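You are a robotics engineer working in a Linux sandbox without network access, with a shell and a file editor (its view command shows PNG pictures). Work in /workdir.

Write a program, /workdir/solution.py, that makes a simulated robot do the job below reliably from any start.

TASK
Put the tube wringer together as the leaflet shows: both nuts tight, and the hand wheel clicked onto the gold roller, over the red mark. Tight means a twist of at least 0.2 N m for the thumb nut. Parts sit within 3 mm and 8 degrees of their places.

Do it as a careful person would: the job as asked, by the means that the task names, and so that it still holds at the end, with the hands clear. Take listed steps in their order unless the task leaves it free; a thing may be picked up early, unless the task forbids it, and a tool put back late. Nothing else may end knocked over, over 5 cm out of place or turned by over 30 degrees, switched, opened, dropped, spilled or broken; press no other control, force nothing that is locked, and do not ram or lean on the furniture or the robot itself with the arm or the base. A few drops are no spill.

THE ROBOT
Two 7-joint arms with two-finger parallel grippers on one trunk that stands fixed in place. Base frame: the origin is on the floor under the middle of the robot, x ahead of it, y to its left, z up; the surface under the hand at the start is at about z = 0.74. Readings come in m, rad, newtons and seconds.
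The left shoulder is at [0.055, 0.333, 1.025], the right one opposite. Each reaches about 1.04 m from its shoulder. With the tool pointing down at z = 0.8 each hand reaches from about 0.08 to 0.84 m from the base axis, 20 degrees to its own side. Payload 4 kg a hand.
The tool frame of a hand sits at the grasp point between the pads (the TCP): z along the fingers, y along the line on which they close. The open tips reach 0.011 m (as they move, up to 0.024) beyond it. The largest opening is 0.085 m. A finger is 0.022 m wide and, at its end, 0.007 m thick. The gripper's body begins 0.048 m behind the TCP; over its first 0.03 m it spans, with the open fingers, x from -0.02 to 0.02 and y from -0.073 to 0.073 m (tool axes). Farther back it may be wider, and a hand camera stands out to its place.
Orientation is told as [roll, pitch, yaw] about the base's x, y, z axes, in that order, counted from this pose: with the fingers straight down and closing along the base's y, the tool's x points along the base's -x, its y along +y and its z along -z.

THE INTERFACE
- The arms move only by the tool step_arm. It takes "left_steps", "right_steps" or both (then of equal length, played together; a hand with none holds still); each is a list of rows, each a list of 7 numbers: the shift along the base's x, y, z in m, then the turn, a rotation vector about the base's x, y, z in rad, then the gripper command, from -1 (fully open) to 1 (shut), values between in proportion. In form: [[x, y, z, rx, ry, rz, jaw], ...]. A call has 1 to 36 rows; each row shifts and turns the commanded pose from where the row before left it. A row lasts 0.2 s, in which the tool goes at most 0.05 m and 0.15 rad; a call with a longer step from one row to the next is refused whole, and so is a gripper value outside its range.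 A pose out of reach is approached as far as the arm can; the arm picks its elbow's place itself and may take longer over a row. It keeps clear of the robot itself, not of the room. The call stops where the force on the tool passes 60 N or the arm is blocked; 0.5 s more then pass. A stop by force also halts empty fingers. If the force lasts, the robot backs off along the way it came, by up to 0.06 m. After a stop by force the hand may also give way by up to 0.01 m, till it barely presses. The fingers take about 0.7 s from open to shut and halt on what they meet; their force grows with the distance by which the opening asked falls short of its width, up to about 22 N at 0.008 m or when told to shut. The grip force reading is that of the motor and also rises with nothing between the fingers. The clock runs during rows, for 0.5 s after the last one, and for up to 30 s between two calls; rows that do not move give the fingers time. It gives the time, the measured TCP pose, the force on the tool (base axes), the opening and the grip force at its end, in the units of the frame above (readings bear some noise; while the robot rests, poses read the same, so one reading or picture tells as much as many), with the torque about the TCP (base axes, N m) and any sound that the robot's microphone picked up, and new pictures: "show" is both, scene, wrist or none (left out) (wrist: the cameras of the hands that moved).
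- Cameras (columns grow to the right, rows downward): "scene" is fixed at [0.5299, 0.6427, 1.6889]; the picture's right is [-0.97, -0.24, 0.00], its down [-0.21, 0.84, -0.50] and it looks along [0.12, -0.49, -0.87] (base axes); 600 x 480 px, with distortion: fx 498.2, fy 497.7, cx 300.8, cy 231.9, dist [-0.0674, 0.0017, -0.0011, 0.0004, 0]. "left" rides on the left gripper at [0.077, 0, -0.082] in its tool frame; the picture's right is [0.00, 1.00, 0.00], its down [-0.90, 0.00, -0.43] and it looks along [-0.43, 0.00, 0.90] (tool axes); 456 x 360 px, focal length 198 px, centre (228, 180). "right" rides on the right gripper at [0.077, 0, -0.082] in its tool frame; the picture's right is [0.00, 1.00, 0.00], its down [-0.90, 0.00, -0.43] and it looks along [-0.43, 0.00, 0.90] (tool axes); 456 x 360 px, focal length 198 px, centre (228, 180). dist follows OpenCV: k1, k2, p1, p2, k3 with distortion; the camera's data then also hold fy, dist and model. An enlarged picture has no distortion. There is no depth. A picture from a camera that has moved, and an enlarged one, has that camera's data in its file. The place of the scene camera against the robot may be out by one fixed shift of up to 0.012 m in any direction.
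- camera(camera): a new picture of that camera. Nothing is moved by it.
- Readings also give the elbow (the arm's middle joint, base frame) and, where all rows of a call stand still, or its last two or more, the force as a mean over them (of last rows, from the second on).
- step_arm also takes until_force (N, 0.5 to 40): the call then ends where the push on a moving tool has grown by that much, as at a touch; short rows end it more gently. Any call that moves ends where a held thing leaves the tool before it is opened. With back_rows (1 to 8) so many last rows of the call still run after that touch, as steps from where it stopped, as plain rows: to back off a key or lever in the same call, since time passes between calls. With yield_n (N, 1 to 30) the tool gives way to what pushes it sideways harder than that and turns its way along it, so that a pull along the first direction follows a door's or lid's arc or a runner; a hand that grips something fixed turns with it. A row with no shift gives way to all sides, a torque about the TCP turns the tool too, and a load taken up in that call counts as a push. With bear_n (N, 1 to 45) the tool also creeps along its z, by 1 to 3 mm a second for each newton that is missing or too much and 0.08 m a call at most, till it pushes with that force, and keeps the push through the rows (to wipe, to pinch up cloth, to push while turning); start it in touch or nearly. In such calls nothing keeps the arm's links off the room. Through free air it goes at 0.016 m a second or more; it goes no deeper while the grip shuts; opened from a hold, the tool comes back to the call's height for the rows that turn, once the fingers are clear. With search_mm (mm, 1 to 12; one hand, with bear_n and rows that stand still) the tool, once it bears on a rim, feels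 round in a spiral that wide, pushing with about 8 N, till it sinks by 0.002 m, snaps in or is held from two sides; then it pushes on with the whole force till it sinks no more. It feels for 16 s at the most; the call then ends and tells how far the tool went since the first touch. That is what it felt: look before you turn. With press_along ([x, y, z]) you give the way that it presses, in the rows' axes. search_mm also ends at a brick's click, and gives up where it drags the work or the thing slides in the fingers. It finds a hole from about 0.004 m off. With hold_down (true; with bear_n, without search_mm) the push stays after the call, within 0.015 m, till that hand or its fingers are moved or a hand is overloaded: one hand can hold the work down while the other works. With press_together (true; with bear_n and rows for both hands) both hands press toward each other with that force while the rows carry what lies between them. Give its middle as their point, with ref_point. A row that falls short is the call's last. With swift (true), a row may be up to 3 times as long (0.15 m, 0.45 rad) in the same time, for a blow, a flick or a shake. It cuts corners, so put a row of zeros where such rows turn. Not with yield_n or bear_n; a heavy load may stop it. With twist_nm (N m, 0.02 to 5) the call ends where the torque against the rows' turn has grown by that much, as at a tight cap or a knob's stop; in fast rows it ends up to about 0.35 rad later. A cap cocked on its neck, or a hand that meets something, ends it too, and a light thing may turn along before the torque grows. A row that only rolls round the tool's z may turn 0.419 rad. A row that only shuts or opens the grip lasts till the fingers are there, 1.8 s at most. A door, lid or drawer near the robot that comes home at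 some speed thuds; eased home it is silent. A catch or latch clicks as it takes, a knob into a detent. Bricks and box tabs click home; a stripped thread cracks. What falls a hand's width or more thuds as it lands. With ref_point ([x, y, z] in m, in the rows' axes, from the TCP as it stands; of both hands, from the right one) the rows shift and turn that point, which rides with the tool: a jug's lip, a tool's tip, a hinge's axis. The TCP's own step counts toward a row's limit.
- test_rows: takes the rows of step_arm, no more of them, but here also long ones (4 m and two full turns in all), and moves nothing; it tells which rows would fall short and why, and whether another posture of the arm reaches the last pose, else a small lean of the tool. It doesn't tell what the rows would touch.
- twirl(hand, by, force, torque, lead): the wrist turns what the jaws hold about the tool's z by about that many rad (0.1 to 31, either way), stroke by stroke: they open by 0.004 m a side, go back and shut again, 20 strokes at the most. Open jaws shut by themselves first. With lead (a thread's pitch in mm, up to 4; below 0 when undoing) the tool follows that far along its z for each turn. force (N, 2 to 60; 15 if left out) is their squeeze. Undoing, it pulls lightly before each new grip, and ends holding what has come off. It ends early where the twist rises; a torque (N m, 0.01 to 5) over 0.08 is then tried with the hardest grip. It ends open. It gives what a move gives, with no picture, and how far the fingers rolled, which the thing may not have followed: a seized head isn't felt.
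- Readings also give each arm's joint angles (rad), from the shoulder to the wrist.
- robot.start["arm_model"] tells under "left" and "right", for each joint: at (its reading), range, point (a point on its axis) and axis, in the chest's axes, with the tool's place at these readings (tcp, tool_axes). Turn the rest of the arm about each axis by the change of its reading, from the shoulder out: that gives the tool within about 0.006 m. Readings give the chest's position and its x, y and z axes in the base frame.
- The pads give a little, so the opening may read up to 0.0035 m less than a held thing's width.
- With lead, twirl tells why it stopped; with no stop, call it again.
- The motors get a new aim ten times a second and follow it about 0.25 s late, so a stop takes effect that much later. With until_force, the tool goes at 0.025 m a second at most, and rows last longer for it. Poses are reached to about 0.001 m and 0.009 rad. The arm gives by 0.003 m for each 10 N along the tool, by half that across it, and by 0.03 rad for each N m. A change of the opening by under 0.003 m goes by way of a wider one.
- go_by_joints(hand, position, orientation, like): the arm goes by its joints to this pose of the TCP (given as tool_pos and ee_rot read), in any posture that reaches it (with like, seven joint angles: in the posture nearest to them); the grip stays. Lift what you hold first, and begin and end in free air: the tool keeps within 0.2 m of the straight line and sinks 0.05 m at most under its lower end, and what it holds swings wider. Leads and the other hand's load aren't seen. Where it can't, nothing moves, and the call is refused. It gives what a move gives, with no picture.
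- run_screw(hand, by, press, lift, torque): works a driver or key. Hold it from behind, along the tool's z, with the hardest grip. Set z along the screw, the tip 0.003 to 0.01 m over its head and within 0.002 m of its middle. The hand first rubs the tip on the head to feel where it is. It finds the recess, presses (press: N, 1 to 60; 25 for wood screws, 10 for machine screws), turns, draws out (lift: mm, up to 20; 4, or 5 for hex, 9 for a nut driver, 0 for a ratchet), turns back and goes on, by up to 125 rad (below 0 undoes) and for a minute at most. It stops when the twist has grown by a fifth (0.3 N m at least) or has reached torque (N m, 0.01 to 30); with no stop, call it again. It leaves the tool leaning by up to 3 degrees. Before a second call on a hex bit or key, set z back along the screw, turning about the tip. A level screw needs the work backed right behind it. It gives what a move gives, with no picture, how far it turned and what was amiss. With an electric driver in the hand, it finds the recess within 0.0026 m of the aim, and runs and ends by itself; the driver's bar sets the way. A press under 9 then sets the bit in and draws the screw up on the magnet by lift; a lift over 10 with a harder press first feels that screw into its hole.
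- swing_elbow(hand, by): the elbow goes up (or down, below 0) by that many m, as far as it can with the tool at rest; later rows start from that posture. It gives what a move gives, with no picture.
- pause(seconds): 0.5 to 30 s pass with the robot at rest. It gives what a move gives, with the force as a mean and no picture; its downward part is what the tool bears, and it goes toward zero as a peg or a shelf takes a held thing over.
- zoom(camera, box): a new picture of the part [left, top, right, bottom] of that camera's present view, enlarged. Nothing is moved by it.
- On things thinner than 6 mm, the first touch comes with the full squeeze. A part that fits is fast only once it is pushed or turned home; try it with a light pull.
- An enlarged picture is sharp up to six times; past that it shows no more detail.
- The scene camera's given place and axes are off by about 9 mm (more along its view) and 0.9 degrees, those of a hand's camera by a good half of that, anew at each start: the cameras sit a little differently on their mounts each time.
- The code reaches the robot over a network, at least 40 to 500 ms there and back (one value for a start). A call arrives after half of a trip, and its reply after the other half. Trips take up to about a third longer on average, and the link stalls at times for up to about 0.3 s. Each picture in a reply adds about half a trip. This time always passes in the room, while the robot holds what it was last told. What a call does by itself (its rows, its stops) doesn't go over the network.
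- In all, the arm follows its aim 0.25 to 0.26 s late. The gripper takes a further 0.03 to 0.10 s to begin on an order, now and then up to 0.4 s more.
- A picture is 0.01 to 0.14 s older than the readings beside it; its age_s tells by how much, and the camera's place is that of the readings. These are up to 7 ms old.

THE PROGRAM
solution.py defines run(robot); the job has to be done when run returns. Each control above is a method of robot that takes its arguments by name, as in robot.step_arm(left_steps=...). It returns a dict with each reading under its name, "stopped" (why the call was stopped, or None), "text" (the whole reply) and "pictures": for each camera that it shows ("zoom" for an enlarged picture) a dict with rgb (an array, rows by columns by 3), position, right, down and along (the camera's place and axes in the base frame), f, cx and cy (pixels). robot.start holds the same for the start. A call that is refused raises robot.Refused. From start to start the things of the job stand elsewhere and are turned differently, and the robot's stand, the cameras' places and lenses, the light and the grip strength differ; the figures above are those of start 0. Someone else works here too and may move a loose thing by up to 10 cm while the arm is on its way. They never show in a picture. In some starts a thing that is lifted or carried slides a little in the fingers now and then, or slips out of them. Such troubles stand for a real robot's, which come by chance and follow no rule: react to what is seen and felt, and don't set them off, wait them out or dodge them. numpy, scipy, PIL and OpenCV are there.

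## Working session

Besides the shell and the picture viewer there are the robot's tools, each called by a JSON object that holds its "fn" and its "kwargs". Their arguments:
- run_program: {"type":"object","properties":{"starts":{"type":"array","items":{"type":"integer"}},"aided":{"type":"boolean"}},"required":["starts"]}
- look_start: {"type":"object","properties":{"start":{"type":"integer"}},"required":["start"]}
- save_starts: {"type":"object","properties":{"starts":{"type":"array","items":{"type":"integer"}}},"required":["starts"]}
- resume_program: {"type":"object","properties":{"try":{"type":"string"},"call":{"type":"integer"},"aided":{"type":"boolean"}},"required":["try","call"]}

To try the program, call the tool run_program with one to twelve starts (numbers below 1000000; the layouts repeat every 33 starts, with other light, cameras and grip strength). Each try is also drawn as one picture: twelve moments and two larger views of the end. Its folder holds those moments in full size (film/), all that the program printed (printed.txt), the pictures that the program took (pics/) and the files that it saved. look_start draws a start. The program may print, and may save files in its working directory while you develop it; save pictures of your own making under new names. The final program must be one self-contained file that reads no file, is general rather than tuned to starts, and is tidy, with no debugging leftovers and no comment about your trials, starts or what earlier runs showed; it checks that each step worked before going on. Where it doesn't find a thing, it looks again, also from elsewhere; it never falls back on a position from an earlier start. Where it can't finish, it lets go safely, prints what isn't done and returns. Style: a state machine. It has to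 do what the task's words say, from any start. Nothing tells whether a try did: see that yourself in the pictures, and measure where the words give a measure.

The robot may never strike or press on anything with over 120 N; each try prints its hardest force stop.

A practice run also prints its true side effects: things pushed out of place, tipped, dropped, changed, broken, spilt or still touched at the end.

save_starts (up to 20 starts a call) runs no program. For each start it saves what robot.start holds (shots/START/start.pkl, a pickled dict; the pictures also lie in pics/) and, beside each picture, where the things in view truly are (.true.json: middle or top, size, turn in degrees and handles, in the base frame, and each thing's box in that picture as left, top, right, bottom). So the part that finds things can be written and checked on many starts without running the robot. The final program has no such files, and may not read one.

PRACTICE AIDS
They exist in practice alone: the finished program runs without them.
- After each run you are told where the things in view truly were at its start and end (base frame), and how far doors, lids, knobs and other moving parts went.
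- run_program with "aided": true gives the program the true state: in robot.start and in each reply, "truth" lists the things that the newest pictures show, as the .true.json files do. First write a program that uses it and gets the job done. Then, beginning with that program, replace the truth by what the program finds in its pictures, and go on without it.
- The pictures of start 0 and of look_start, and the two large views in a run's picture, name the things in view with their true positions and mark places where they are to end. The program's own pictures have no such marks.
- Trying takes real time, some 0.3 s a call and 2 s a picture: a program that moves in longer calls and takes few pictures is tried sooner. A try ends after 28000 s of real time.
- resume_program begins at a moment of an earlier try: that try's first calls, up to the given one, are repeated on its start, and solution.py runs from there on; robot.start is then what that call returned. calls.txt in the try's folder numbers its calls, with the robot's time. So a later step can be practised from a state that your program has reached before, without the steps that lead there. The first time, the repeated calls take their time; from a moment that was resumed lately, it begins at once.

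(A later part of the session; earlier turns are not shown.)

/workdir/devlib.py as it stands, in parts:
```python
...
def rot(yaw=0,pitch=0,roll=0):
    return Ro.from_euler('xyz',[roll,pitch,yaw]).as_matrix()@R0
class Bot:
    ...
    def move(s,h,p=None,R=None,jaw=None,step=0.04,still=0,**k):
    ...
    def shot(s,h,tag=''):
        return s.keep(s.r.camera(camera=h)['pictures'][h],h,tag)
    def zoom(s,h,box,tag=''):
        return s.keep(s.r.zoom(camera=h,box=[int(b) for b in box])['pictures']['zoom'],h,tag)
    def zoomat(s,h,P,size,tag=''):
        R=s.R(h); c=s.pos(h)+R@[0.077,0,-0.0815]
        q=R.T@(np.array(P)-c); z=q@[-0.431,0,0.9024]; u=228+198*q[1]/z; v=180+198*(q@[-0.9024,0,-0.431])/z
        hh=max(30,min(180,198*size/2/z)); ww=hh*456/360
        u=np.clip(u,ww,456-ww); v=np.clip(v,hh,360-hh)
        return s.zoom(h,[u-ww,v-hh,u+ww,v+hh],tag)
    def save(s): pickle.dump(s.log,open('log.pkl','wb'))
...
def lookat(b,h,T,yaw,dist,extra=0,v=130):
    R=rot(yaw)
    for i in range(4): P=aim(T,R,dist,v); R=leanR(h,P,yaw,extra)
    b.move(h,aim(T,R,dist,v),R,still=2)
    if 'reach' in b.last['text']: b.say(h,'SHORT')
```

{"fn": "run_program", "kwargs": {"starts": [0]}}

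```text
start 0: the program ran to its end; ended at 62 s after 80 calls; force stops 0; side effects: none; picture: runs/004_start0/film.png
truly, at the start (base frame, m): gold roller middle [0.626, -0.156, 0.761], turned 26.0 degrees; silver roller middle [0.692, -0.158, 0.761], turned -4.0 degrees; pressure block middle [0.723, 0.283, 0.755], turned 16.0 degrees; pressure block middle [0.805, 0.317, 0.755], turned 85.0 degrees; wringer bridge middle [0.659, 0.436, 0.752], turned -76.0 degrees; hand wheel middle [0.764, -0.172, 0.769], turned 169.0 degrees; thumb nut middle [0.638, 0.254, 0.747], turned 119.0 degrees; thumb nut middle [0.847, 0.045, 0.747], turned -11.0 degrees; blue painting middle [0.626, -0.45, 0.748], turned -86.0 degrees
truly, at the end (base frame, m): gold roller middle [0.626, -0.156, 0.761], turned 26.0 degrees; silver roller middle [0.692, -0.158, 0.761], turned -4.0 degrees; pressure block middle [0.723, 0.283, 0.755], turned 16.0 degrees; pressure block middle [0.805, 0.317, 0.755], turned 85.0 degrees; wringer bridge middle [0.659, 0.436, 0.752], turned -76.0 degrees; hand wheel middle [0.764, -0.172, 0.769], turned 169.0 degrees; thumb nut middle [0.638, 0.254, 0.747], turned 119.0 degrees; thumb nut middle [0.847, 0.045, 0.747], turned -11.0 degrees; blue painting middle [0.626, -0.45, 0.748], turned -86.0 degrees; roller rest middle [0.697, -0.159, 0.746], turned -101.0 degrees
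base [0.5993, 0.1971, 0.9527] [0.002, -0.001, 0.801] [0.5464 0.1415 1.0338] [ 0.3013  0.3104 -0.9016] [ 0.0767 -0.0005 -0.0812] [-0.6, -0.7, 0.8]
zero [0.5991, 0.1976, 0.9531] [0.0, -0.003, 0.8] [0.5461 0.142  1.034 ] [ 0.3027  0.3091 -0.9016] [ 0.0766 -0.0007 -0.0811] [0.0, -0.4, -0.4]
pause [0.5991, 0.1976, 0.9531] [0.0, -0.003, 0.8] [0.5461 0.142  1.0339] [ 0.3024  0.3091 -0.9016] [ 0.0766 -0.0007 -0.081 ] [0.0, 0.1, -0.2]
+x.5 [0.5993, 0.1976, 0.9519] [0.0, -0.003, 0.8] [0.5461 0.142  1.0328] [ 0.3026  0.3089 -0.9017] [ 0.0767 -0.0006 -0.0811] [-0.3, 0.0, -0.5]
+x.5 [0.6003, 0.1978, 0.952] [0.0, -0.002, 0.8] [0.5469 0.1421 1.0327] [ 0.3025  0.3089 -0.9017] [ 0.077  -0.0005 -0.0809] [0.4, -0.8, -0.6]
+x.5 [0.6001, 0.198, 0.9509] [0.0, -0.003, 0.8] [0.5469 0.1423 1.0316] [ 0.3024  0.3091 -0.9017] [ 0.0768 -0.0006 -0.0809] [0.6, 0.7, 0.7]
+x.5 [0.6011, 0.198, 0.9507] [0.0, -0.002, 0.8] [0.548  0.1424 1.0317] [ 0.3024  0.3089 -0.9017] [ 0.0767 -0.0006 -0.0812] [0.6, -0.2, 0.7]
-x.5 [0.6008, 0.1992, 0.9506] [0.0, -0.002, 0.8] [0.548  0.1434 1.0314] [ 0.3025  0.3087 -0.9018] [ 0.0767 -0.001  -0.081 ] [0.1, 0.0, -0.4]
-x.5 [0.5998, 0.1995, 0.9509] [0.0, -0.003, 0.8] [0.5469 0.1439 1.0317] [ 0.3036  0.3089 -0.9014] [ 0.0765 -0.0008 -0.081 ] [0.9, -0.1, 0.3]
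-x.5 [0.5999, 0.1993, 0.9505] [0.0, -0.002, 0.8] [0.5469 0.1438 1.0313] [ 0.3026  0.3089 -0.9017] [ 0.0766 -0.0006 -0.081 ] [-0.2, 0.6, 0.3]
-x.5 [0.5991, 0.1999, 0.9506] [0.0, -0.003, 0.8] [0.5458 0.1441 1.0313] [ 0.3036  0.309  -0.9014] [ 0.0769 -0.0006 -0.0809] [0.0, 0.5, -0.5]
y0.03 [0.5975, 0.2305, 0.9509] [-0.002, -0.002, 0.8] [0.5446 0.1753 1.0316] [ 0.3032  0.3081 -0.9017] [ 0.0763 -0.0007 -0.0809] [-0.5, -0.1, 0.0]
zero [0.5976, 0.2306, 0.9507] [0.0, -0.003, 0.8] [0.5444 0.1749 1.0316] [ 0.3025  0.3088 -0.9018] [ 0.0768 -0.0006 -0.0811] [-0.2, 0.0, 0.1]
y-0.03 [0.5986, 0.2015, 0.9502] [0.002, -0.004, 0.801] [0.5457 0.1456 1.031 ] [ 0.3023  0.3102 -0.9013] [ 0.0766 -0.0008 -0.0811] [0.0, -1.0, 0.7]
zero [0.5986, 0.2014, 0.9501] [0.0, -0.002, 0.799] [0.5456 0.1459 1.0309] [ 0.3025  0.3087 -0.9018] [ 0.0766 -0.0007 -0.081 ] [0.3, 0.6, 0.1]
-0.5 0.0644 0.0 16.6
0 0.0428 0.1 17.8
0.4 0.0253 0.0 18.9
0.6 0.0172 0.1 19.8
0.8 0.0083 0.1 20.9
1 0.0 17.6 21.8
0.8 0.0081 0.1 23.1
0 0.0429 0.0 24.2
-1 0.0851 0.1 25.5
```

```bash
cd /workdir; cat > mm.py <<'E'
import pickle,sys,numpy as np,cv2
from PIL import Image
def M(ims,cols,out,scale=1):
    h=max(i.shape[0] for i in ims); w=max(i.shape[1] for i in ims)
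    A=np.zeros((h*((len(ims)+cols-1)//cols),w*cols,3),np.uint8)
    for k,i in enumerate(ims): A[k//cols*h:k//cols*h+i.shape[0],k%cols*w:k%cols*w+i.shape[1]]=i
    if scale!=1: A=cv2.resize(A,None,fx=scale,fy=scale,interpolation=cv2.INTER_AREA)
    Image.fromarray(A).save(out)
def gam(i,g=0.6): return (255*(i/255.)**g).astype(np.uint8)
E
head -28 runs/004_start0/printed.txt | cut -c1-200; python3 - <<'E'
from mm import *
L=pickle.load(open('runs/004_start0/log.pkl','rb'))
M([gam(l['pic']['rgb']) for l in L if l['tag']=='post'],4,'tmp/a.png')
E
```

```text
base [0.5993, 0.1971, 0.9527] [0.002, -0.001, 0.801] [0.5464 0.1415 1.0338] [ 0.3013  0.3104 -0.9016] [ 0.0767 -0.0005 -0.0812] [-0.6, -0.7, 0.8]
zero [0.5991, 0.1976, 0.9531] [0.0, -0.003, 0.8] [0.5461 0.142  1.034 ] [ 0.3027  0.3091 -0.9016] [ 0.0766 -0.0007 -0.0811] [0.0, -0.4, -0.4]
pause [0.5991, 0.1976, 0.9531] [0.0, -0.003, 0.8] [0.5461 0.142  1.0339] [ 0.3024  0.3091 -0.9016] [ 0.0766 -0.0007 -0.081 ] [0.0, 0.1, -0.2]
+x.5 [0.5993, 0.1976, 0.9519] [0.0, -0.003, 0.8] [0.5461 0.142  1.0328] [ 0.3026  0.3089 -0.9017] [ 0.0767 -0.0006 -0.0811] [-0.3, 0.0, -0.5]
+x.5 [0.6003, 0.1978, 0.952] [0.0, -0.002, 0.8] [0.5469 0.1421 1.0327] [ 0.3025  0.3089 -0.9017] [ 0.077  -0.0005 -0.0809] [0.4, -0.8, -0.6]
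+x.5 [0.6001, 0.198, 0.9509] [0.0, -0.003, 0.8] [0.5469 0.1423 1.0316] [ 0.3024  0.3091 -0.9017] [ 0.0768 -0.0006 -0.0809] [0.6, 0.7, 0.7]
+x.5 [0.6011, 0.198, 0.9507] [0.0, -0.002, 0.8] [0.548  0.1424 1.0317] [ 0.3024  0.3089 -0.9017] [ 0.0767 -0.0006 -0.0812] [0.6, -0.2, 0.7]
-x.5 [0.6008, 0.1992, 0.9506] [0.0, -0.002, 0.8] [0.548  0.1434 1.0314] [ 0.3025  0.3087 -0.9018] [ 0.0767 -0.001  -0.081 ] [0.1, 0.0, -0.4]
-x.5 [0.5998, 0.1995, 0.9509] [0.0, -0.003, 0.8] [0.5469 0.1439 1.0317] [ 0.3036  0.3089 -0.9014] [ 0.0765 -0.0008 -0.081 ] [0.9, -0.1, 0.3]
-x.5 [0.5999, 0.1993, 0.9505] [0.0, -0.002, 0.8] [0.5469 0.1438 1.0313] [ 0.3026  0.3089 -0.9017] [ 0.0766 -0.0006 -0.081 ] [-0.2, 0.6, 0.3]
-x.5 [0.5991, 0.1999, 0.9506] [0.0, -0.003, 0.8] [0.5458 0.1441 1.0313] [ 0.3036  0.309  -0.9014] [ 0.0769 -0.0006 -0.0809] [0.0, 0.5, -0.5]
y0.03 [0.5975, 0.2305, 0.9509] [-0.002, -0.002, 0.8] [0.5446 0.1753 1.0316] [ 0.3032  0.3081 -0.9017] [ 0.0763 -0.0007 -0.0809] [-0.5, -0.1, 0.0]
zero [0.5976, 0.2306, 0.9507] [0.0, -0.003, 0.8] [0.5444 0.1749 1.0316] [ 0.3025  0.3088 -0.9018] [ 0.0768 -0.0006 -0.0811] [-0.2, 0.0, 0.1]
y-0.03 [0.5986, 0.2015, 0.9502] [0.002, -0.004, 0.801] [0.5457 0.1456 1.031 ] [ 0.3023  0.3102 -0.9013] [ 0.0766 -0.0008 -0.0811] [0.0, -1.0, 0.7]
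zero [0.5986, 0.2014, 0.9501] [0.0, -0.002, 0.799] [0.5456 0.1459 1.0309] [ 0.3025  0.3087 -0.9018] [ 0.0766 -0.0007 -0.081 ] [0.3, 0.6, 0.1]
-0.5 0.0644 0.0 16.6
0 0.0428 0.1 17.8
0.4 0.0253 0.0 18.9
0.6 0.0172 0.1 19.8
0.8 0.0083 0.1 20.9
1 0.0 17.6 21.8
0.8 0.0081 0.1 23.1
0 0.0429 0.0 24.2
-1 0.0851 0.1 25.5
```

View /workdir/tmp/a.png

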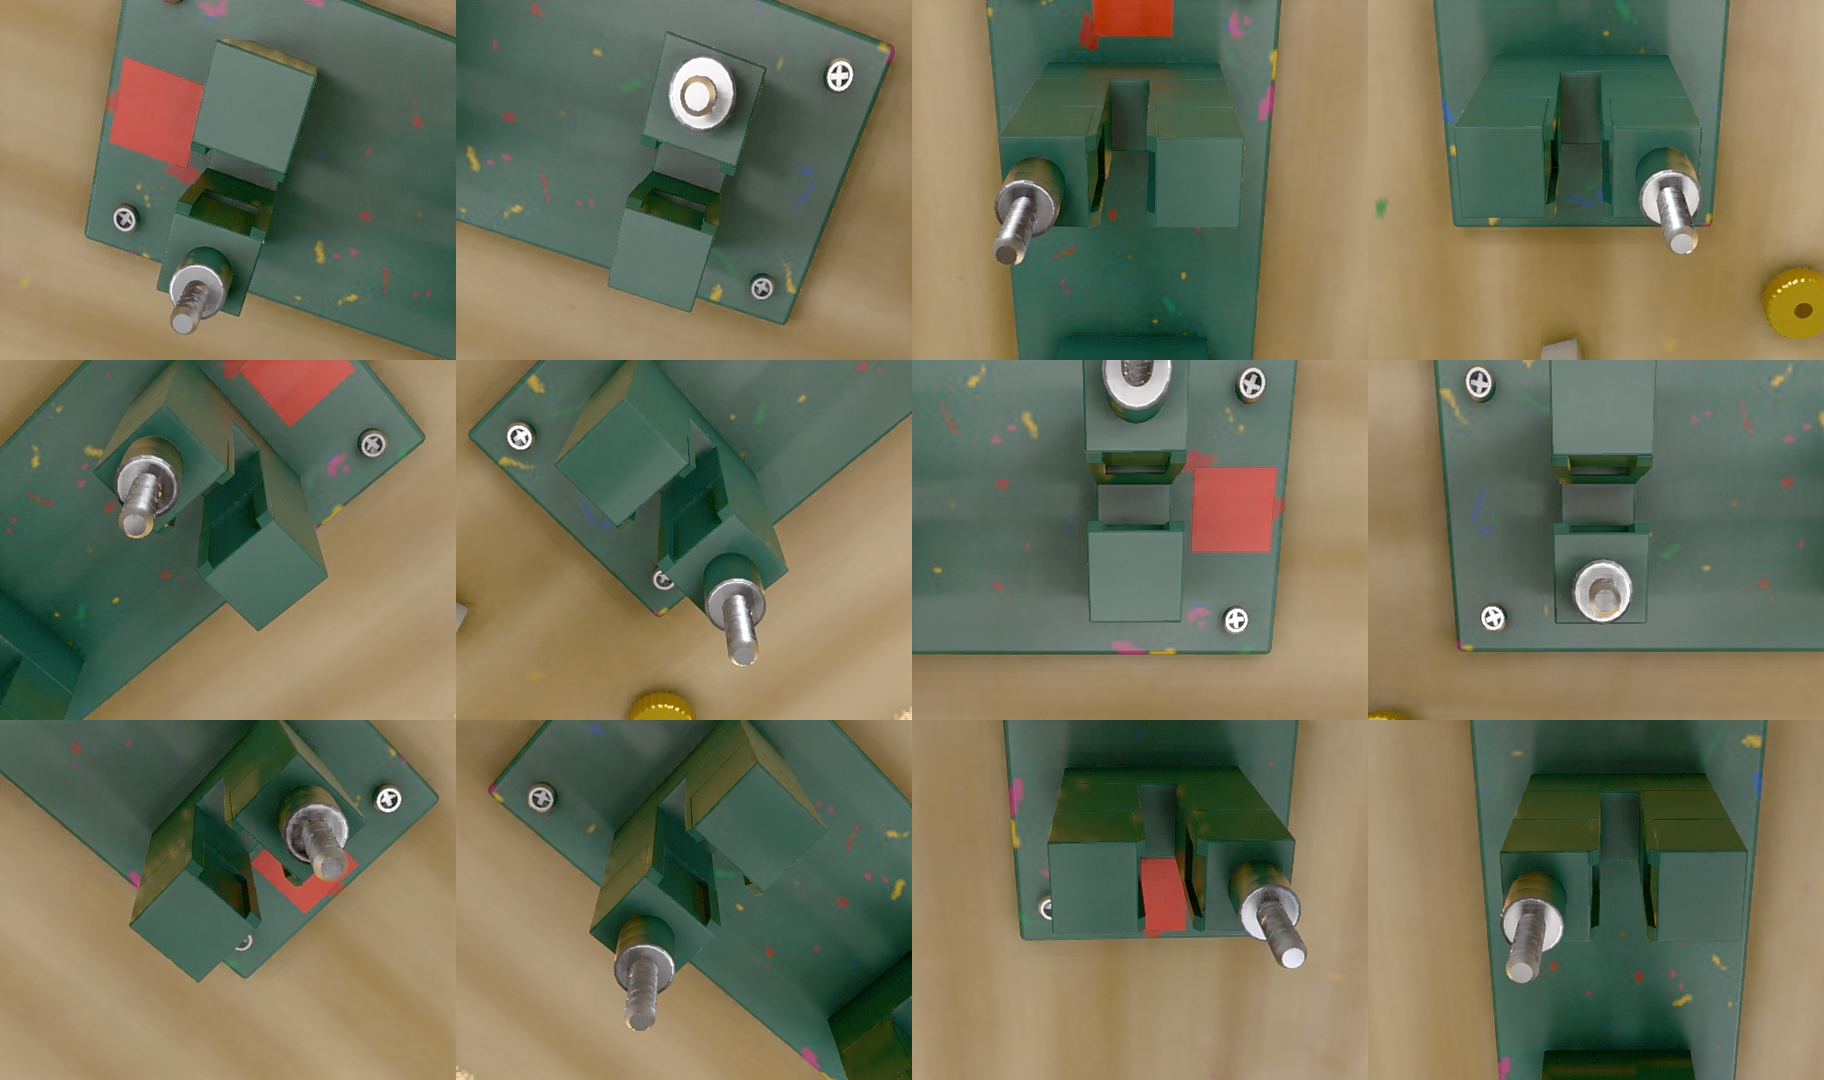

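```bash
cd /workdir; cat > exp.py <<'E'
def run(robot):
    b=Bot(robot)
    T=robot.start['truth']
    p=robot.start['pictures']['scene']
    def px(P):
        d=np.array(P)-p['position']; return p['cx']+p['f']*(d@p['right'])/(d@p['along']),p['cy']+p['f']*(d@p['down'])/(d@p['along'])
    F=np.array([0.64,0.03,0.77])
    u,v=px(F); b.zoom('scene',[u-125,v-100,u+125,v+100],'s')
    u,v=px([0.54,0.07,0.75]); b.zoom('scene',[u-50,v-40,u+50,v+40],'s')
    h='left'
    for P,s in [([0.529,-0.041,0.755],0.06),([0.541,0.073,0.747],0.06),([0.544,0.158,0.755],0.06)]:
        lookat(b,h,P,0.3,0.2); b.shot(h,'s'); b.zoomat(h,P,s,'s')
    lookat(b,h,F,0.3,0.27); b.shot(h,'s'); b.zoomat(h,F,0.2,'s')
    b.move(h,[0.45,0.4,1.0],rot(0.5))
    h='right'; P=[0.622,-0.167,0.761]
    lookat(b,h,P,1.57,0.22); b.shot(h,'s'); b.zoomat(h,P,0.16,'s')
    b.save()
E
cat devlib.py exp.py > solution.py
```

```text
(no output)
```

{"fn": "run_program", "kwargs": {"starts": [16], "aided": true}}

```text
start 16: the program ran to its end; ended at 16 s after 18 calls; force stops 0; side effects: none; picture: runs/005_start16/film.png
truly, at the start (base frame, m): gold roller middle [0.622, -0.167, 0.761], turned 24.0 degrees; silver roller middle [0.688, -0.171, 0.761], turned -6.0 degrees; pressure block middle [0.544, 0.158, 0.755], turned 95.0 degrees; pressure block middle [0.529, -0.041, 0.755], turned 19.0 degrees; wringer bridge middle [0.69, 0.271, 0.752], turned 29.0 degrees; hand wheel middle [0.759, -0.188, 0.769], turned 166.0 degrees; thumb nut middle [0.541, 0.073, 0.747], turned 125.0 degrees; thumb nut middle [0.762, 0.047, 0.747], turned -131.0 degrees; roller rest middle [0.692, -0.172, 0.746], turned -104.0 degrees
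truly, at the end (base frame, m): gold roller middle [0.622, -0.167, 0.761], turned 24.0 degrees; silver roller middle [0.688, -0.171, 0.761], turned -6.0 degrees; pressure block middle [0.544, 0.158, 0.755], turned 95.0 degrees; pressure block middle [0.529, -0.041, 0.755], turned 19.0 degrees; wringer bridge middle [0.69, 0.271, 0.752], turned 29.0 degrees; hand wheel middle [0.759, -0.188, 0.769], turned 166.0 degrees; thumb nut middle [0.541, 0.073, 0.747], turned 125.0 degrees; thumb nut middle [0.762, 0.047, 0.747], turned -131.0 degrees; roller rest middle [0.692, -0.172, 0.746], turned -104.0 degrees; tube wringer leaflet middle [0.969, 0.036, 0.873], turned -83.0 degrees
SHORT t 15.8 right [0.57, -0.1258, 0.9419] [-0.004, -0.002, 1.119] F [0.4, -0.1, -0.1] T [-0.01, 0.01, -0.02] w 0.085 0.1 stop None ['right hand out of reach, approached as far as the arm can: row 9 (row 9: joint 6, 7 at its end (1 is at the shoulder); short by 0.009 m and 0.052 rad)', "right joints allow a turn about the tool's z of: [6.283, 0.0]"]
```

```bash
cd /workdir; python3 - <<'E'
from mm import *
L=pickle.load(open('runs/005_start16/log.pkl','rb'))
M([cv2.resize(l['pic']['rgb'],(456,360)) for l in L if l['tag']=='s'],4,'tmp/a.png')
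E
```

```text
(no output)
```

View /workdir/tmp/a.png

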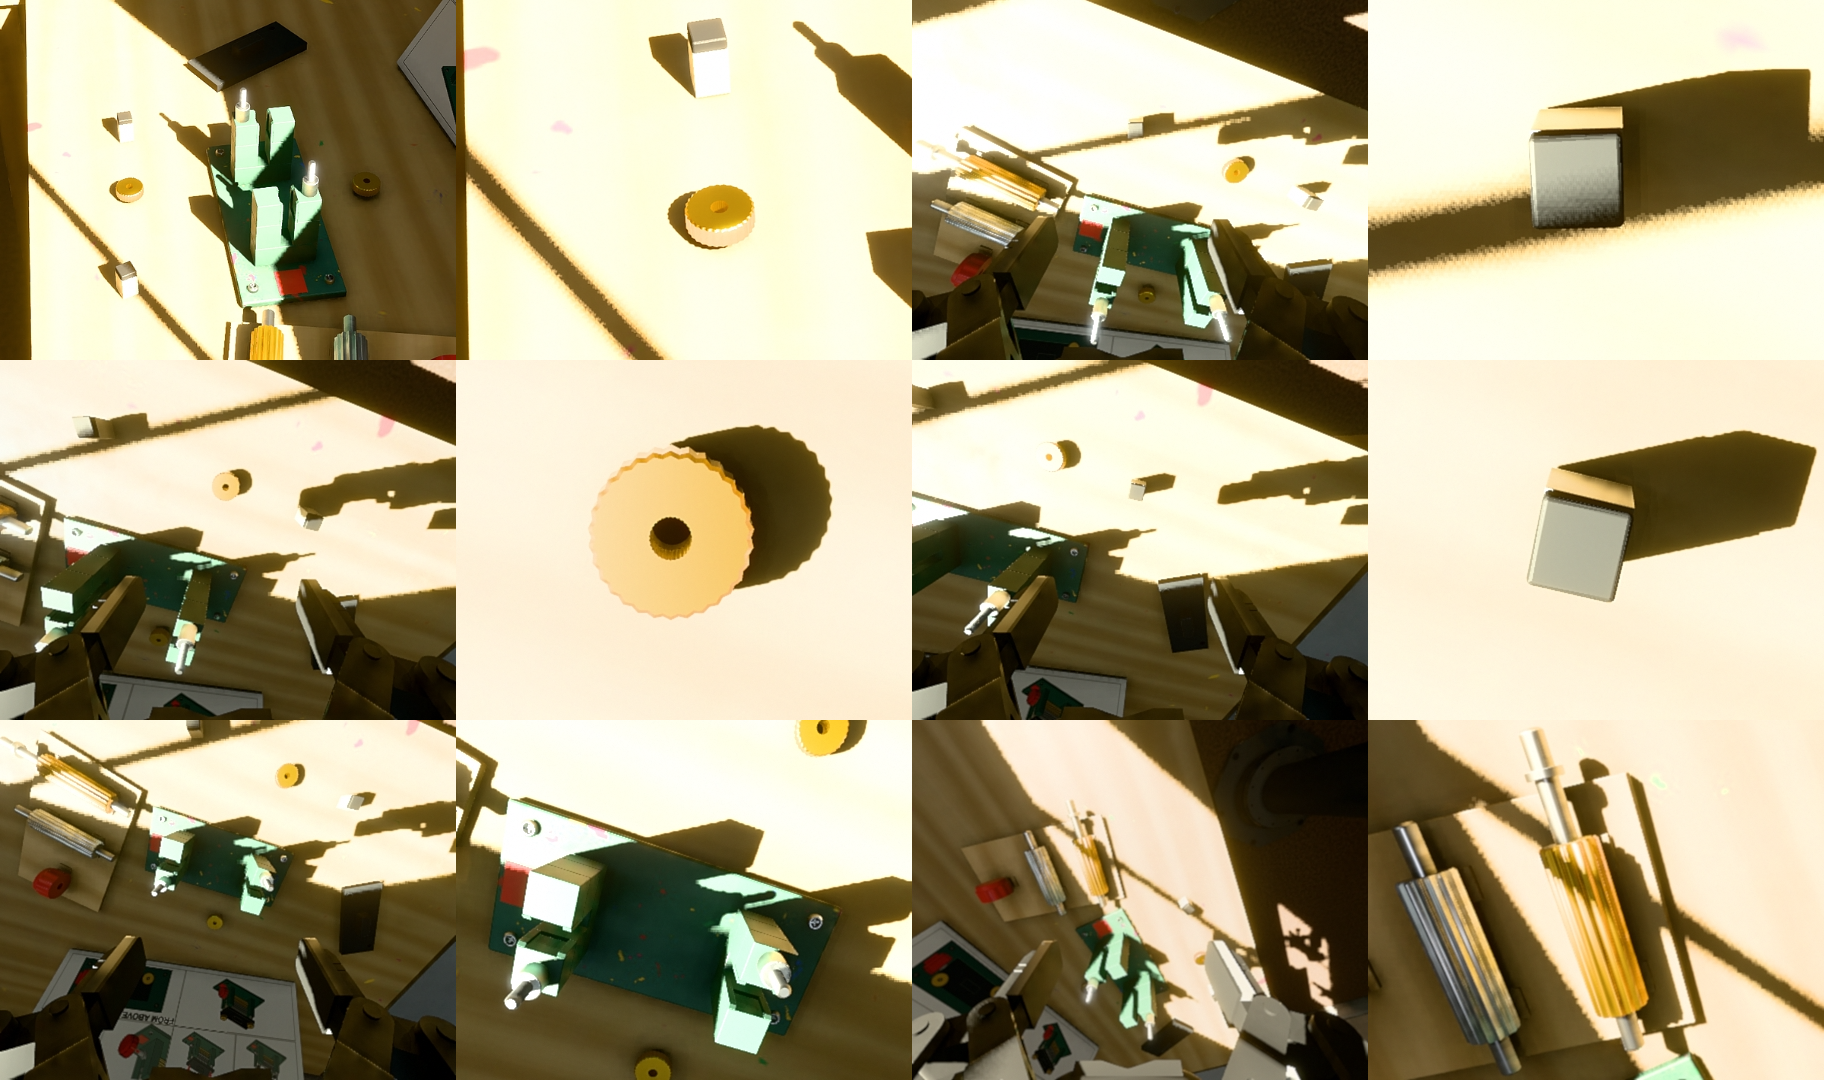

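```bash
cd /workdir; python3 - <<'E'
import pickle,numpy as np
for s in range(20):
    st=pickle.load(open(f'shots/{s}/start.pkl','rb'))
    print(s,st['left_joint angles'],st['left_elbow'],st['right_joint angles'],st['right_elbow'])
E
```

```text
0 [-1.038, 0.641, -1.785, 1.508, 0.635, 1.749, 2.473] [0.1758, 0.551, 1.3658] [-0.061, 0.435, 0.714, 1.19, -0.279, 1.611, -2.428] [0.2393, -0.3472, 1.4073]
1 [0.113, 0.33, -0.527, 1.391, 0.164, 1.464, 2.508] [0.1937, 0.3183, 1.4236] [-0.628, 0.34, -1.306, 1.508, 0.328, 1.541, 2.471] [0.1627, -0.418, 1.4227]
2 [0.124, 0.286, -0.471, 1.285, 0.129, 1.6, 2.567] [0.1744, 0.3205, 1.4282] [-0.541, 0.257, -1.121, 1.422, 0.23, 1.604, 2.581] [0.1418, -0.3882, 1.4351]
3 [-0.354, 0.387, -0.784, 1.468, 0.274, 1.4, 2.704] [0.2029, 0.389, 1.416] [-0.077, 0.332, -0.726, 1.485, 0.222, 1.408, 2.484] [0.1917, -0.3459, 1.4227]
4 [2.112, -0.716, 1.339, 1.66, 0.696, 1.653, 2.367] [0.2083, 0.557, 1.348] [0.073, 0.311, -0.555, 1.361, 0.162, 1.515, 2.525] [0.1877, -0.3251, 1.4265]
5 [-0.538, 0.332, -1.206, 1.511, 0.311, 1.511, 2.475] [0.1704, 0.4035, 1.4208] [0.182, 0.332, -0.471, 1.26, 0.148, 1.583, 2.513] [0.1931, -0.3124, 1.4268]
6 [-0.023, 0.239, -0.527, 1.545, 0.12, 1.391, 2.628] [0.156, 0.3362, 1.4335] [0.187, 0.335, -0.457, 1.333, 0.147, 1.504, 2.51] [0.1946, -0.3124, 1.4208]
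7 [-0.063, 0.251, -0.607, 1.459, 0.143, 1.475, 2.599] [0.159, 0.3432, 1.4327] [0.021, 0.288, -0.588, 1.337, 0.159, 1.562, 2.55] [0.1755, -0.3352, 1.4284]
8 [0.602, 0.77, -0.12, 0.66, 0.086, 1.714, 2.464] [0.3012, 0.1682, 1.3294] [0.309, 0.372, 1.012, 1.396, -0.312, 1.543, -2.461] [0.2142, -0.2882, 1.4141]
9 [-0.052, 0.346, -0.379, 1.456, 0.129, 1.365, 2.81] [0.1994, 0.3426, 1.4195] [-0.305, 0.251, -0.876, 1.429, 0.192, 1.548, 2.583] [0.1527, -0.3647, 1.4335]
10 [0.133, 0.33, -0.524, 1.306, 0.162, 1.546, 2.506] [0.1924, 0.3182, 1.4243] [-0.75, 0.565, -1.407, 1.525, 0.557, 1.522, 2.484] [0.2115, -0.4875, 1.3843]
11 [1.105, 0.372, 1.681, 1.536, -0.372, 1.642, -2.585] [0.1444, 0.1951, 1.4151] [-0.052, 0.456, 0.71, 1.374, -0.293, 1.419, -2.388] [0.2477, -0.3444, 1.4024]
12 [0.108, 0.33, -0.529, 1.412, 0.166, 1.443, 2.506] [0.1967, 0.3208, 1.4245] [-0.511, 0.38, -1.251, 1.496, 0.361, 1.524, 2.407] [0.1868, -0.4119, 1.4187]
13 [-0.929, 0.606, -1.627, 1.529, 0.607, 1.635, 2.477] [0.1935, 0.5249, 1.3726] [0.41, 0.401, -0.271, 1.237, 0.105, 1.515, 2.475] [0.2111, -0.2698, 1.4129]
14 [0.058, 0.271, -0.506, 1.408, 0.131, 1.496, 2.583] [0.1671, 0.3296, 1.4331] [-0.157, 0.321, -0.789, 1.518, 0.229, 1.398, 2.494] [0.1867, -0.3557, 1.4249]
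15 [-0.211, 0.323, -0.901, 1.353, 0.25, 1.581, 2.482] [0.1824, 0.3646, 1.4237] [-0.166, 0.29, -0.791, 1.398, 0.204, 1.538, 2.531] [0.1748, -0.3549, 1.4289]
16 [0.082, 0.101, -0.227, 1.545, 0.023, 1.497, 2.831] [0.1029, 0.3302, 1.4466] [0.098, 0.386, -0.616, 1.412, 0.222, 1.414, 2.428] [0.214, -0.3201, 1.4167]
17 [2.231, -0.698, 1.492, 1.682, 0.698, 1.534, 2.349] [0.2339, 0.534, 1.3494] [0.005, 0.384, -0.695, 1.489, 0.248, 1.358, 2.424] [0.2138, -0.337, 1.4173]
18 [0.284, 0.386, -0.401, 1.328, 0.148, 1.457, 2.464] [0.2102, 0.2905, 1.4152] [-0.733, 0.312, -1.342, 1.571, 0.305, 1.499, 2.52] [0.1422, -0.4198, 1.4266]
19 [0.421, 0.499, 0.878, 1.407, -0.382, 1.412, -2.686] [0.2506, 0.2541, 1.3941] [0.291, 0.405, -0.405, 1.381, 0.159, 1.388, 2.445] [0.2191, -0.29, 1.4137]
```

```bash
cd /workdir; mkdir -p src; cat > src/10_geom.py <<'E'
import copy
import itertools

import cv2
import numpy as np
from scipy.spatial.transform import Rotation

MM = 0.001
TABLE = 0.74
X, Y, Z = np.eye(3)


# ---------------------------------------------------------------- geometry

def unit(v):
    return v / np.maximum(np.linalg.norm(v, axis=-1, keepdims=True), 1e-12)


def wrap(angle, period=2 * np.pi):
    return (angle + period / 2) % period - period / 2


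def turn(vector):
    return Rotation.from_rotvec(vector).as_matrix()


def turn_vector(matrix):
    return Rotation.from_matrix(matrix).as_rotvec()


def pose(position=(0, 0, 0), rotation=np.eye(3)):
    T = np.eye(4)
    T[:3, :3], T[:3, 3] = rotation, position
    return T


def flat_pose(x, y, z, yaw):
    return pose((x, y, z), turn(Z * yaw))


def twist(v):
    return pose(v[:3], turn(v[3:]))


def inverse(T):
    return pose(-T[:3, :3].T @ T[:3, 3], T[:3, :3].T)


def carry(T, points):
    return np.asarray(points) @ T[:3, :3].T + T[:3, 3]


def shifted(T, shift):
    return pose(T[:3, 3] + shift, T[:3, :3])


def yaw_of(T):
    return np.arctan2(T[1, 0], T[0, 0])
E
cat > src/20_shapes.py <<'E'


# ---------------------------------------------------------------- shapes (sizes in mm)

class Box:
    def __init__(self, x, y, z, drawn=True):
        self.low, self.high = np.sort(np.array([x, y, z], float), axis=1).T * MM
        self.drawn = drawn

    def distance(self, P):
        d = np.maximum(self.low - P, P - self.high)
        return np.linalg.norm(np.maximum(d, 0), axis=-1) + np.minimum(d.max(axis=-1), 0)

    def hides(self, P, eye, skin):
        ray = eye - P + 1e-12
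        a, b = (self.low + skin - P) / ray, (self.high - skin - P) / ray
        return np.maximum(np.minimum(a, b).max(axis=1), 0) < np.minimum(np.maximum(a, b).min(axis=1), 1)

    def edges(self, spacing):
        for k in range(3):
            for u, v in itertools.product((self.low, self.high), repeat=2):
                a = self.low.copy()
                a[k - 1], a[k - 2] = u[k - 1], v[k - 2]
                b = a.copy()
                b[k] = self.high[k]
                yield line(a, b, spacing)


class Rod:
    """A cylinder along one axis of its part."""

    def __init__(self, axis, span, radius, centre=(0, 0, 0), rims=(0, 1), drawn=True):
        self.axis, self.radius, self.centre = axis, radius * MM, np.array(centre, float) * MM
        self.span, self.rims, self.drawn = np.array(span, float) * MM, rims, drawn

    def split(self, P):
        along = (P - self.centre) @ self.axis
        return along, P - self.centre - along[..., None] * self.axis

    def distance(self, P):
        along, out = self.split(P)
        a = np.maximum(self.span[0] - along, along - self.span[1])
        r = np.linalg.norm(out, axis=-1) - self.radius
        return np.hypot(np.maximum(a, 0), np.maximum(r, 0)) + np.minimum(np.maximum(a, r), 0)

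    def hides(self, P, eye, skin):
        (h, p), (eye_h, eye_p) = self.split(P), self.split(eye)
        ray, rise = eye_p - p, eye_h - h + 1e-12
        aa, ab = (ray * ray).sum(1) + 1e-12, (ray * p).sum(1)
        root = ab * ab - aa * ((p * p).sum(1) - (self.radius - skin) ** 2)
        half = np.sqrt(np.maximum(root, 0))
        a, b = (self.span[0] + skin - h) / rise, (self.span[1] - skin - h) / rise
        enter = np.maximum(np.maximum((-ab - half) / aa, np.minimum(a, b)), 0)
        leave = np.minimum(np.minimum((-ab + half) / aa, np.maximum(a, b)), 1)
        return (root > 0) & (enter < leave)

    def edges(self, spacing):
        for end in self.rims:
            yield circle(self.centre + self.axis * self.span[end], self.axis, self.radius, spacing)

    def flanks(self, eye, spacing):
        out = self.split(eye)[1]
        cos = min(self.radius / max(np.linalg.norm(out), 1e-9), 1)
        for side in (-1, 1):
            foot = self.centre + self.radius * (
                cos * unit(out) + side * np.sqrt(1 - cos * cos) * np.cross(self.axis, unit(out)))
            yield line(foot + self.axis * self.span[0], foot + self.axis * self.span[1], spacing)


def line(a, b, spacing):
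    n = max(1, int(np.linalg.norm(b - a) / spacing + 0.43))
    return a + np.outer((np.arange(n) + 0.5) / n, b - a), np.tile(unit(b - a), (n, 1))


def circle(centre, axis, radius, spacing):
    n = max(12, int(2 * np.pi * radius / spacing))
    angle = np.arange(n) * 2 * np.pi / n
    out = np.outer(np.cos(angle), np.roll(axis, 1)) + np.outer(np.sin(angle), np.roll(axis, 2))
    return centre + radius * out, np.cross(axis, out)


class Shape:
    """Solids, and further circles (centre, axis, radius) and lines (a, b) that show on them."""

    def __init__(self, solids, circles=(), lines=(), spacing=1.5):
        self.solids, self.spacing = solids, spacing * MM
        edges = []
        for solid in solids:
            for P, T in solid.edges(self.spacing) if solid.drawn else ():
                keep = self.is_corner(P, T) if isinstance(solid, Box) else slice(None)
                edges.append((P[keep], T[keep]))
        edges += [circle(np.array(c) * MM, axis, r * MM, self.spacing) for c, axis, r in circles]
        edges += [line(np.array(a) * MM, np.array(b) * MM, self.spacing) for a, b in lines]
        self.edges = edges

    def is_corner(self, P, T):
        u, v = np.roll(T[0], 1) * 0.1 * MM, np.roll(T[0], 2) * 0.1 * MM
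        return sum(self.distance(P + a * u + b * v) < 0 for a in (-1, 1) for b in (-1, 1)) % 2 == 1

    def distance(self, P):
        return np.min([solid.distance(P) for solid in self.solids], axis=0)

    def hides(self, P, eye, skin=0.05 * MM):
        return np.any([solid.hides(P, eye, skin) for solid in self.solids], axis=0)

    def all_edges(self, eye):
        edges = list(self.edges)
        for solid in self.solids:
            if isinstance(solid, Rod) and solid.drawn:
                edges += solid.flanks(eye, self.spacing)
        return np.vstack([P for P, _ in edges]), np.vstack([T for _, T in edges])

    def outline(self, eye):
        """Points and directions of the edges that can be seen from the eye."""
        P, T = self.all_edges(eye)
        seen = ~self.hides(P, eye)
        return P[seen], T[seen]
E
cat > devvis.py <<'E'
exec(open('/workdir/src/10_geom.py').read()); exec(open('/workdir/src/20_shapes.py').read())
import pickle
from mm import M,gam
np.set_printoptions(precision=4,suppress=True,linewidth=200)
class V:
    def __init__(s,pic,hand='left'):
        s.rgb=pic['rgb']; s.hand=hand
        r,a=np.array(pic['right']),np.array(pic['along'])
        s.T=pose(pic['position'],Rotation.from_matrix(np.array([r,pic['down'],a]).T).as_matrix())
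        s.f=pic['f']; s.c=np.array([pic['cx'],pic['cy']])-0.5
        s.img=cv2.GaussianBlur(((s.rgb.astype(np.float32)+4)/259)**0.6*255,(0,0),0.9)
    def proj(s,P,mount,fs=0):
        q=carry(inverse(s.T@twist(mount)),P); return s.c+s.f*(1+fs)*q[:,:2]/q[:,2:]
def peaks(v,uv,n,R,K=3):
    d=np.arange(-R-1,R+2,dtype=np.float32); t=np.stack([-n[:,1],n[:,0]],1)
    prof=0
    for o in(-2,0,2):
        xy=(uv[:,None]+d[None,:,None]*n[:,None]+o*t[:,None]).astype(np.float32)
        prof=prof+cv2.remap(v.img,xy[...,0],xy[...,1],cv2.INTER_LINEAR,borderMode=cv2.BORDER_REPLICATE)/3
    g=np.linalg.norm(prof[:,2:]-prof[:,:-2],axis=2)/2
    a,b,c=g[:,:-2],g[:,1:-1],g[:,2:]
    pk=(b>=a)&(b>c); off=d[2:-2]+0.5*(a-c)/np.minimum(a-2*b+c,-1e-6)*pk
    st=pk*b**2/(b**2+4**2)
    o=np.argsort(-st*np.exp(-0.5*(off/R)**2),1)[:,:K]
    return np.take_along_axis(off,o,1),np.take_along_axis(st,o,1)
def devfit(views,build,x0,prior,sched=(20,12,8,5,3,2,1.5,1.2,1.2),show=None):
    """build(x) -> shape, list of poses, list of mounts, fs"""
    x=x0.copy()
    for sg in sched:
        sh,Ts,ms,fs=build(x); D=[]
        for v,T,m in zip(views,Ts,ms):
            eye=carry(inverse(T),(v.T@twist(m))[:3,3]); P,Tn=sh.all_edges(eye)
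            uv=v.proj(carry(T,P),m,fs); t=v.proj(carry(T,P+Tn*1e-3),m,fs)-uv
            ln=np.linalg.norm(t,axis=1); t=unit(t); n=np.stack([-t[:,1],t[:,0]],1)
            H,W=v.rgb.shape[:2]
            ok=~sh.hides(P,eye)&(uv>3).all(1)&(uv[:,0]<W-4)&(uv[:,1]<H-4)&(ln>0.3*np.median(ln))
            off,st=peaks(v,uv[ok],n[ok],int(sg*2+3)); D.append((ok,uv[ok],n[ok],off,st,eye))
        def res(x):
            sh,Ts,ms,fs=build(x,True)
            return np.concatenate([((v.proj(carry(T,sh.all_edges(d[5])[0][d[0]]),m,fs)-d[1])*d[2]).sum(1) for v,T,m,d in zip(views,Ts,ms,D)])
        J=np.stack([res(x+np.eye(len(x))[k]*1e-7)/1e-7 for k in range(len(x))],1)
        off=np.vstack([d[3] for d in D]); st=np.vstack([d[4] for d in D]); dx=np.zeros(len(x))
        for it in range(6):
            r=off-(J@dx)[:,None]; w=st*np.exp(-0.5*(r/sg)**2); w=w/(w.sum(1,keepdims=True)+0.2)
            W_=w.sum(1); A=(J.T*W_)@J/sg**2+np.diag(1/prior**2)
            dx=np.linalg.solve(A,J.T@(w*off).sum(1)/sg**2-(x-x0)/prior**2)
        x=x+dx
    print('rms',np.sqrt((w*r*r).sum()/w.sum()),'support',(W_>0.5).mean())
    if show:
        ims=[]
        for v,d in zip(views,D):
            im=cv2.resize(gam(v.rgb),None,fx=2,fy=2,interpolation=cv2.INTER_CUBIC)
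            for p in d[1]: cv2.circle(im,(int(p[0]*2+1),int(p[1]*2+1)),1,(255,0,255),-1)
            ims.append(im)
        M([ims[k] for k in show],2,'tmp/a.png')
    return x,np.sqrt(np.diag(np.linalg.inv(A)))
E
cat > fitframe.py <<'E'
from devvis import *
L=pickle.load(open('runs/003_start0/log.pkl','rb'))+pickle.load(open('runs/004_start0/log.pkl','rb'))
views=[V(l['pic']) for l in L if l['tag'] in('frame','post')]
D=dict(x0=-98,x1=102,by=44,bz=6,pi=41,po=62,py=27.5,pk=7.6,pz=78,lip=5.5,lz=74,floor=24,sx=52,sy=17.5,cr=6,cz=92,sr=3,sz=109,tr=2,tz=110.5,m0=72,m1=96,my=12,k0=-87,k1=91,ky=33,kz=7.5,kr=3.7)
def shape(d):
    g=type('d',(),d)
    S=[Box((g.x0,g.x1),(-g.by,g.by),(0,g.bz))];C=[];Ln=[]
    for s in(-1,1):
        S.append(Box((s*g.pi,s*g.po),(-g.py,g.py),(g.bz,g.floor)))
        for t in(-1,1):
            S.append(Box((s*g.pi,s*g.po),(t*g.pk,t*g.py),(g.floor,g.pz)))
            S.append(Box((s*g.pi,s*g.po),(t*g.lip,t*g.pk),(g.floor,g.lz)))
        c=(s*g.sx,s*g.sy,0)
        S+=[Rod(Z,(g.pz,g.cz),g.cr,c,rims=(1,)),Rod(Z,(g.cz,g.sz),g.sr,c,rims=())]
        C.append(((c[0],c[1],g.tz),Z,g.tr))
        C+=[((k,s*g.ky,g.kz),Z,g.kr) for k in(g.k0,g.k1)]
        Ln.append(((g.m0,s*g.my,g.bz+.1),(g.m1,s*g.my,g.bz+.1)))
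    Ln+=[((m,-g.my,g.bz+.1),(m,g.my,g.bz+.1)) for m in(g.m0,g.m1)]
    return Shape(S,C,Ln,2.5)
names=list(D)
def build(x,fast=False):
    sh=shape(dict(zip(names,x[11:]*1000)))
    return sh,[flat_pose(x[0],x[1],x[2],x[3])]*len(views),[x[4:10]]*len(views),x[10]
x0=np.r_[0.713,0.124,0.74,-np.pi/2,np.zeros(7),np.array(list(D.values()))*MM]
pr=np.r_[.02,.02,1e-6,.1,[.005]*3,[.01]*3,1e-6,np.full(len(D),1e-6)]
x,_=devfit(views,build,x0,pr,(25,18,12,8,5))
pr[11:]=0.002
x,sd=devfit(views,build,x,pr,(5,3,2,2,1.5,1.2,1.2),show=[2,9+3,9+10,9+5])
print(x[:11],sd[:11]); print({n:round(v*1000,2) for n,v in zip(names,x[11:].tolist())})
pr[10]=0.02;pr[2]=0.003
x2,sd=devfit(views,build,x,pr,(2,1.5,1.2,1.2))
print(x2[:11],sd[:11]); print({n:round(v*1000,2) for n,v in zip(names,x2[11:].tolist())})
pickle.dump(x,open('tmp/frame0.pkl','wb'))
E
time python3 fitframe.py
```

```text
rms 3.6539097090702612 support 0.996029864896895
rms 0.8667217653504602 support 0.9374372897361742
[ 0.7169  0.1242  0.74   -1.5709 -0.0016  0.0058 -0.0014 -0.      0.0056 -0.     -0.    ] [0.     0.     0.     0.0001 0.     0.0001 0.0001 0.0002 0.0001 0.0001 0.    ]
{'x0': -99.4, 'x1': 99.5, 'by': 44.62, 'bz': 7.42, 'pi': 40.19, 'po': 61.86, 'py': 26.78, 'pk': 7.73, 'pz': 81.35, 'lip': 5.61, 'lz': 80.55, 'floor': 29.83, 'sx': 51.01, 'sy': 19.03, 'cr': 6.11, 'cz': 95.85, 'sr': 2.8, 'sz': 109.0, 'tr': 2.82, 'tz': 114.35, 'm0': 69.94, 'm1': 99.51, 'my': 12.21, 'k0': -85.81, 'k1': 85.93, 'ky': 32.91, 'kz': 10.25, 'kr': 3.31}
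rms 0.8596941796110281 support 0.9384370204226183
[ 0.7169  0.1242  0.7417 -1.571  -0.0016  0.0062 -0.002  -0.0002  0.0057  0.     -0.0008] [0.     0.     0.0002 0.0001 0.     0.0001 0.0001 0.0002 0.0001 0.0001 0.0005]
{'x0': -99.42, 'x1': 99.51, 'by': 44.64, 'bz': 6.64, 'pi': 40.18, 'po': 61.83, 'py': 26.76, 'pk': 7.72, 'pz': 80.62, 'lip': 5.6, 'lz': 79.83, 'floor': 29.15, 'sx': 50.99, 'sy': 19.02, 'cr': 6.1, 'cz': 95.15, 'sr': 2.8, 'sz': 109.0, 'tr': 2.81, 'tz': 113.64, 'm0': 69.93, 'm1': 99.52, 'my': 12.21, 'k0': -85.69, 'k1': 85.75, 'ky': 32.8, 'kz': 9.85, 'kr': 3.3}
real	5m2.762s
user	5m3.414s
sys	0m1.108s
```

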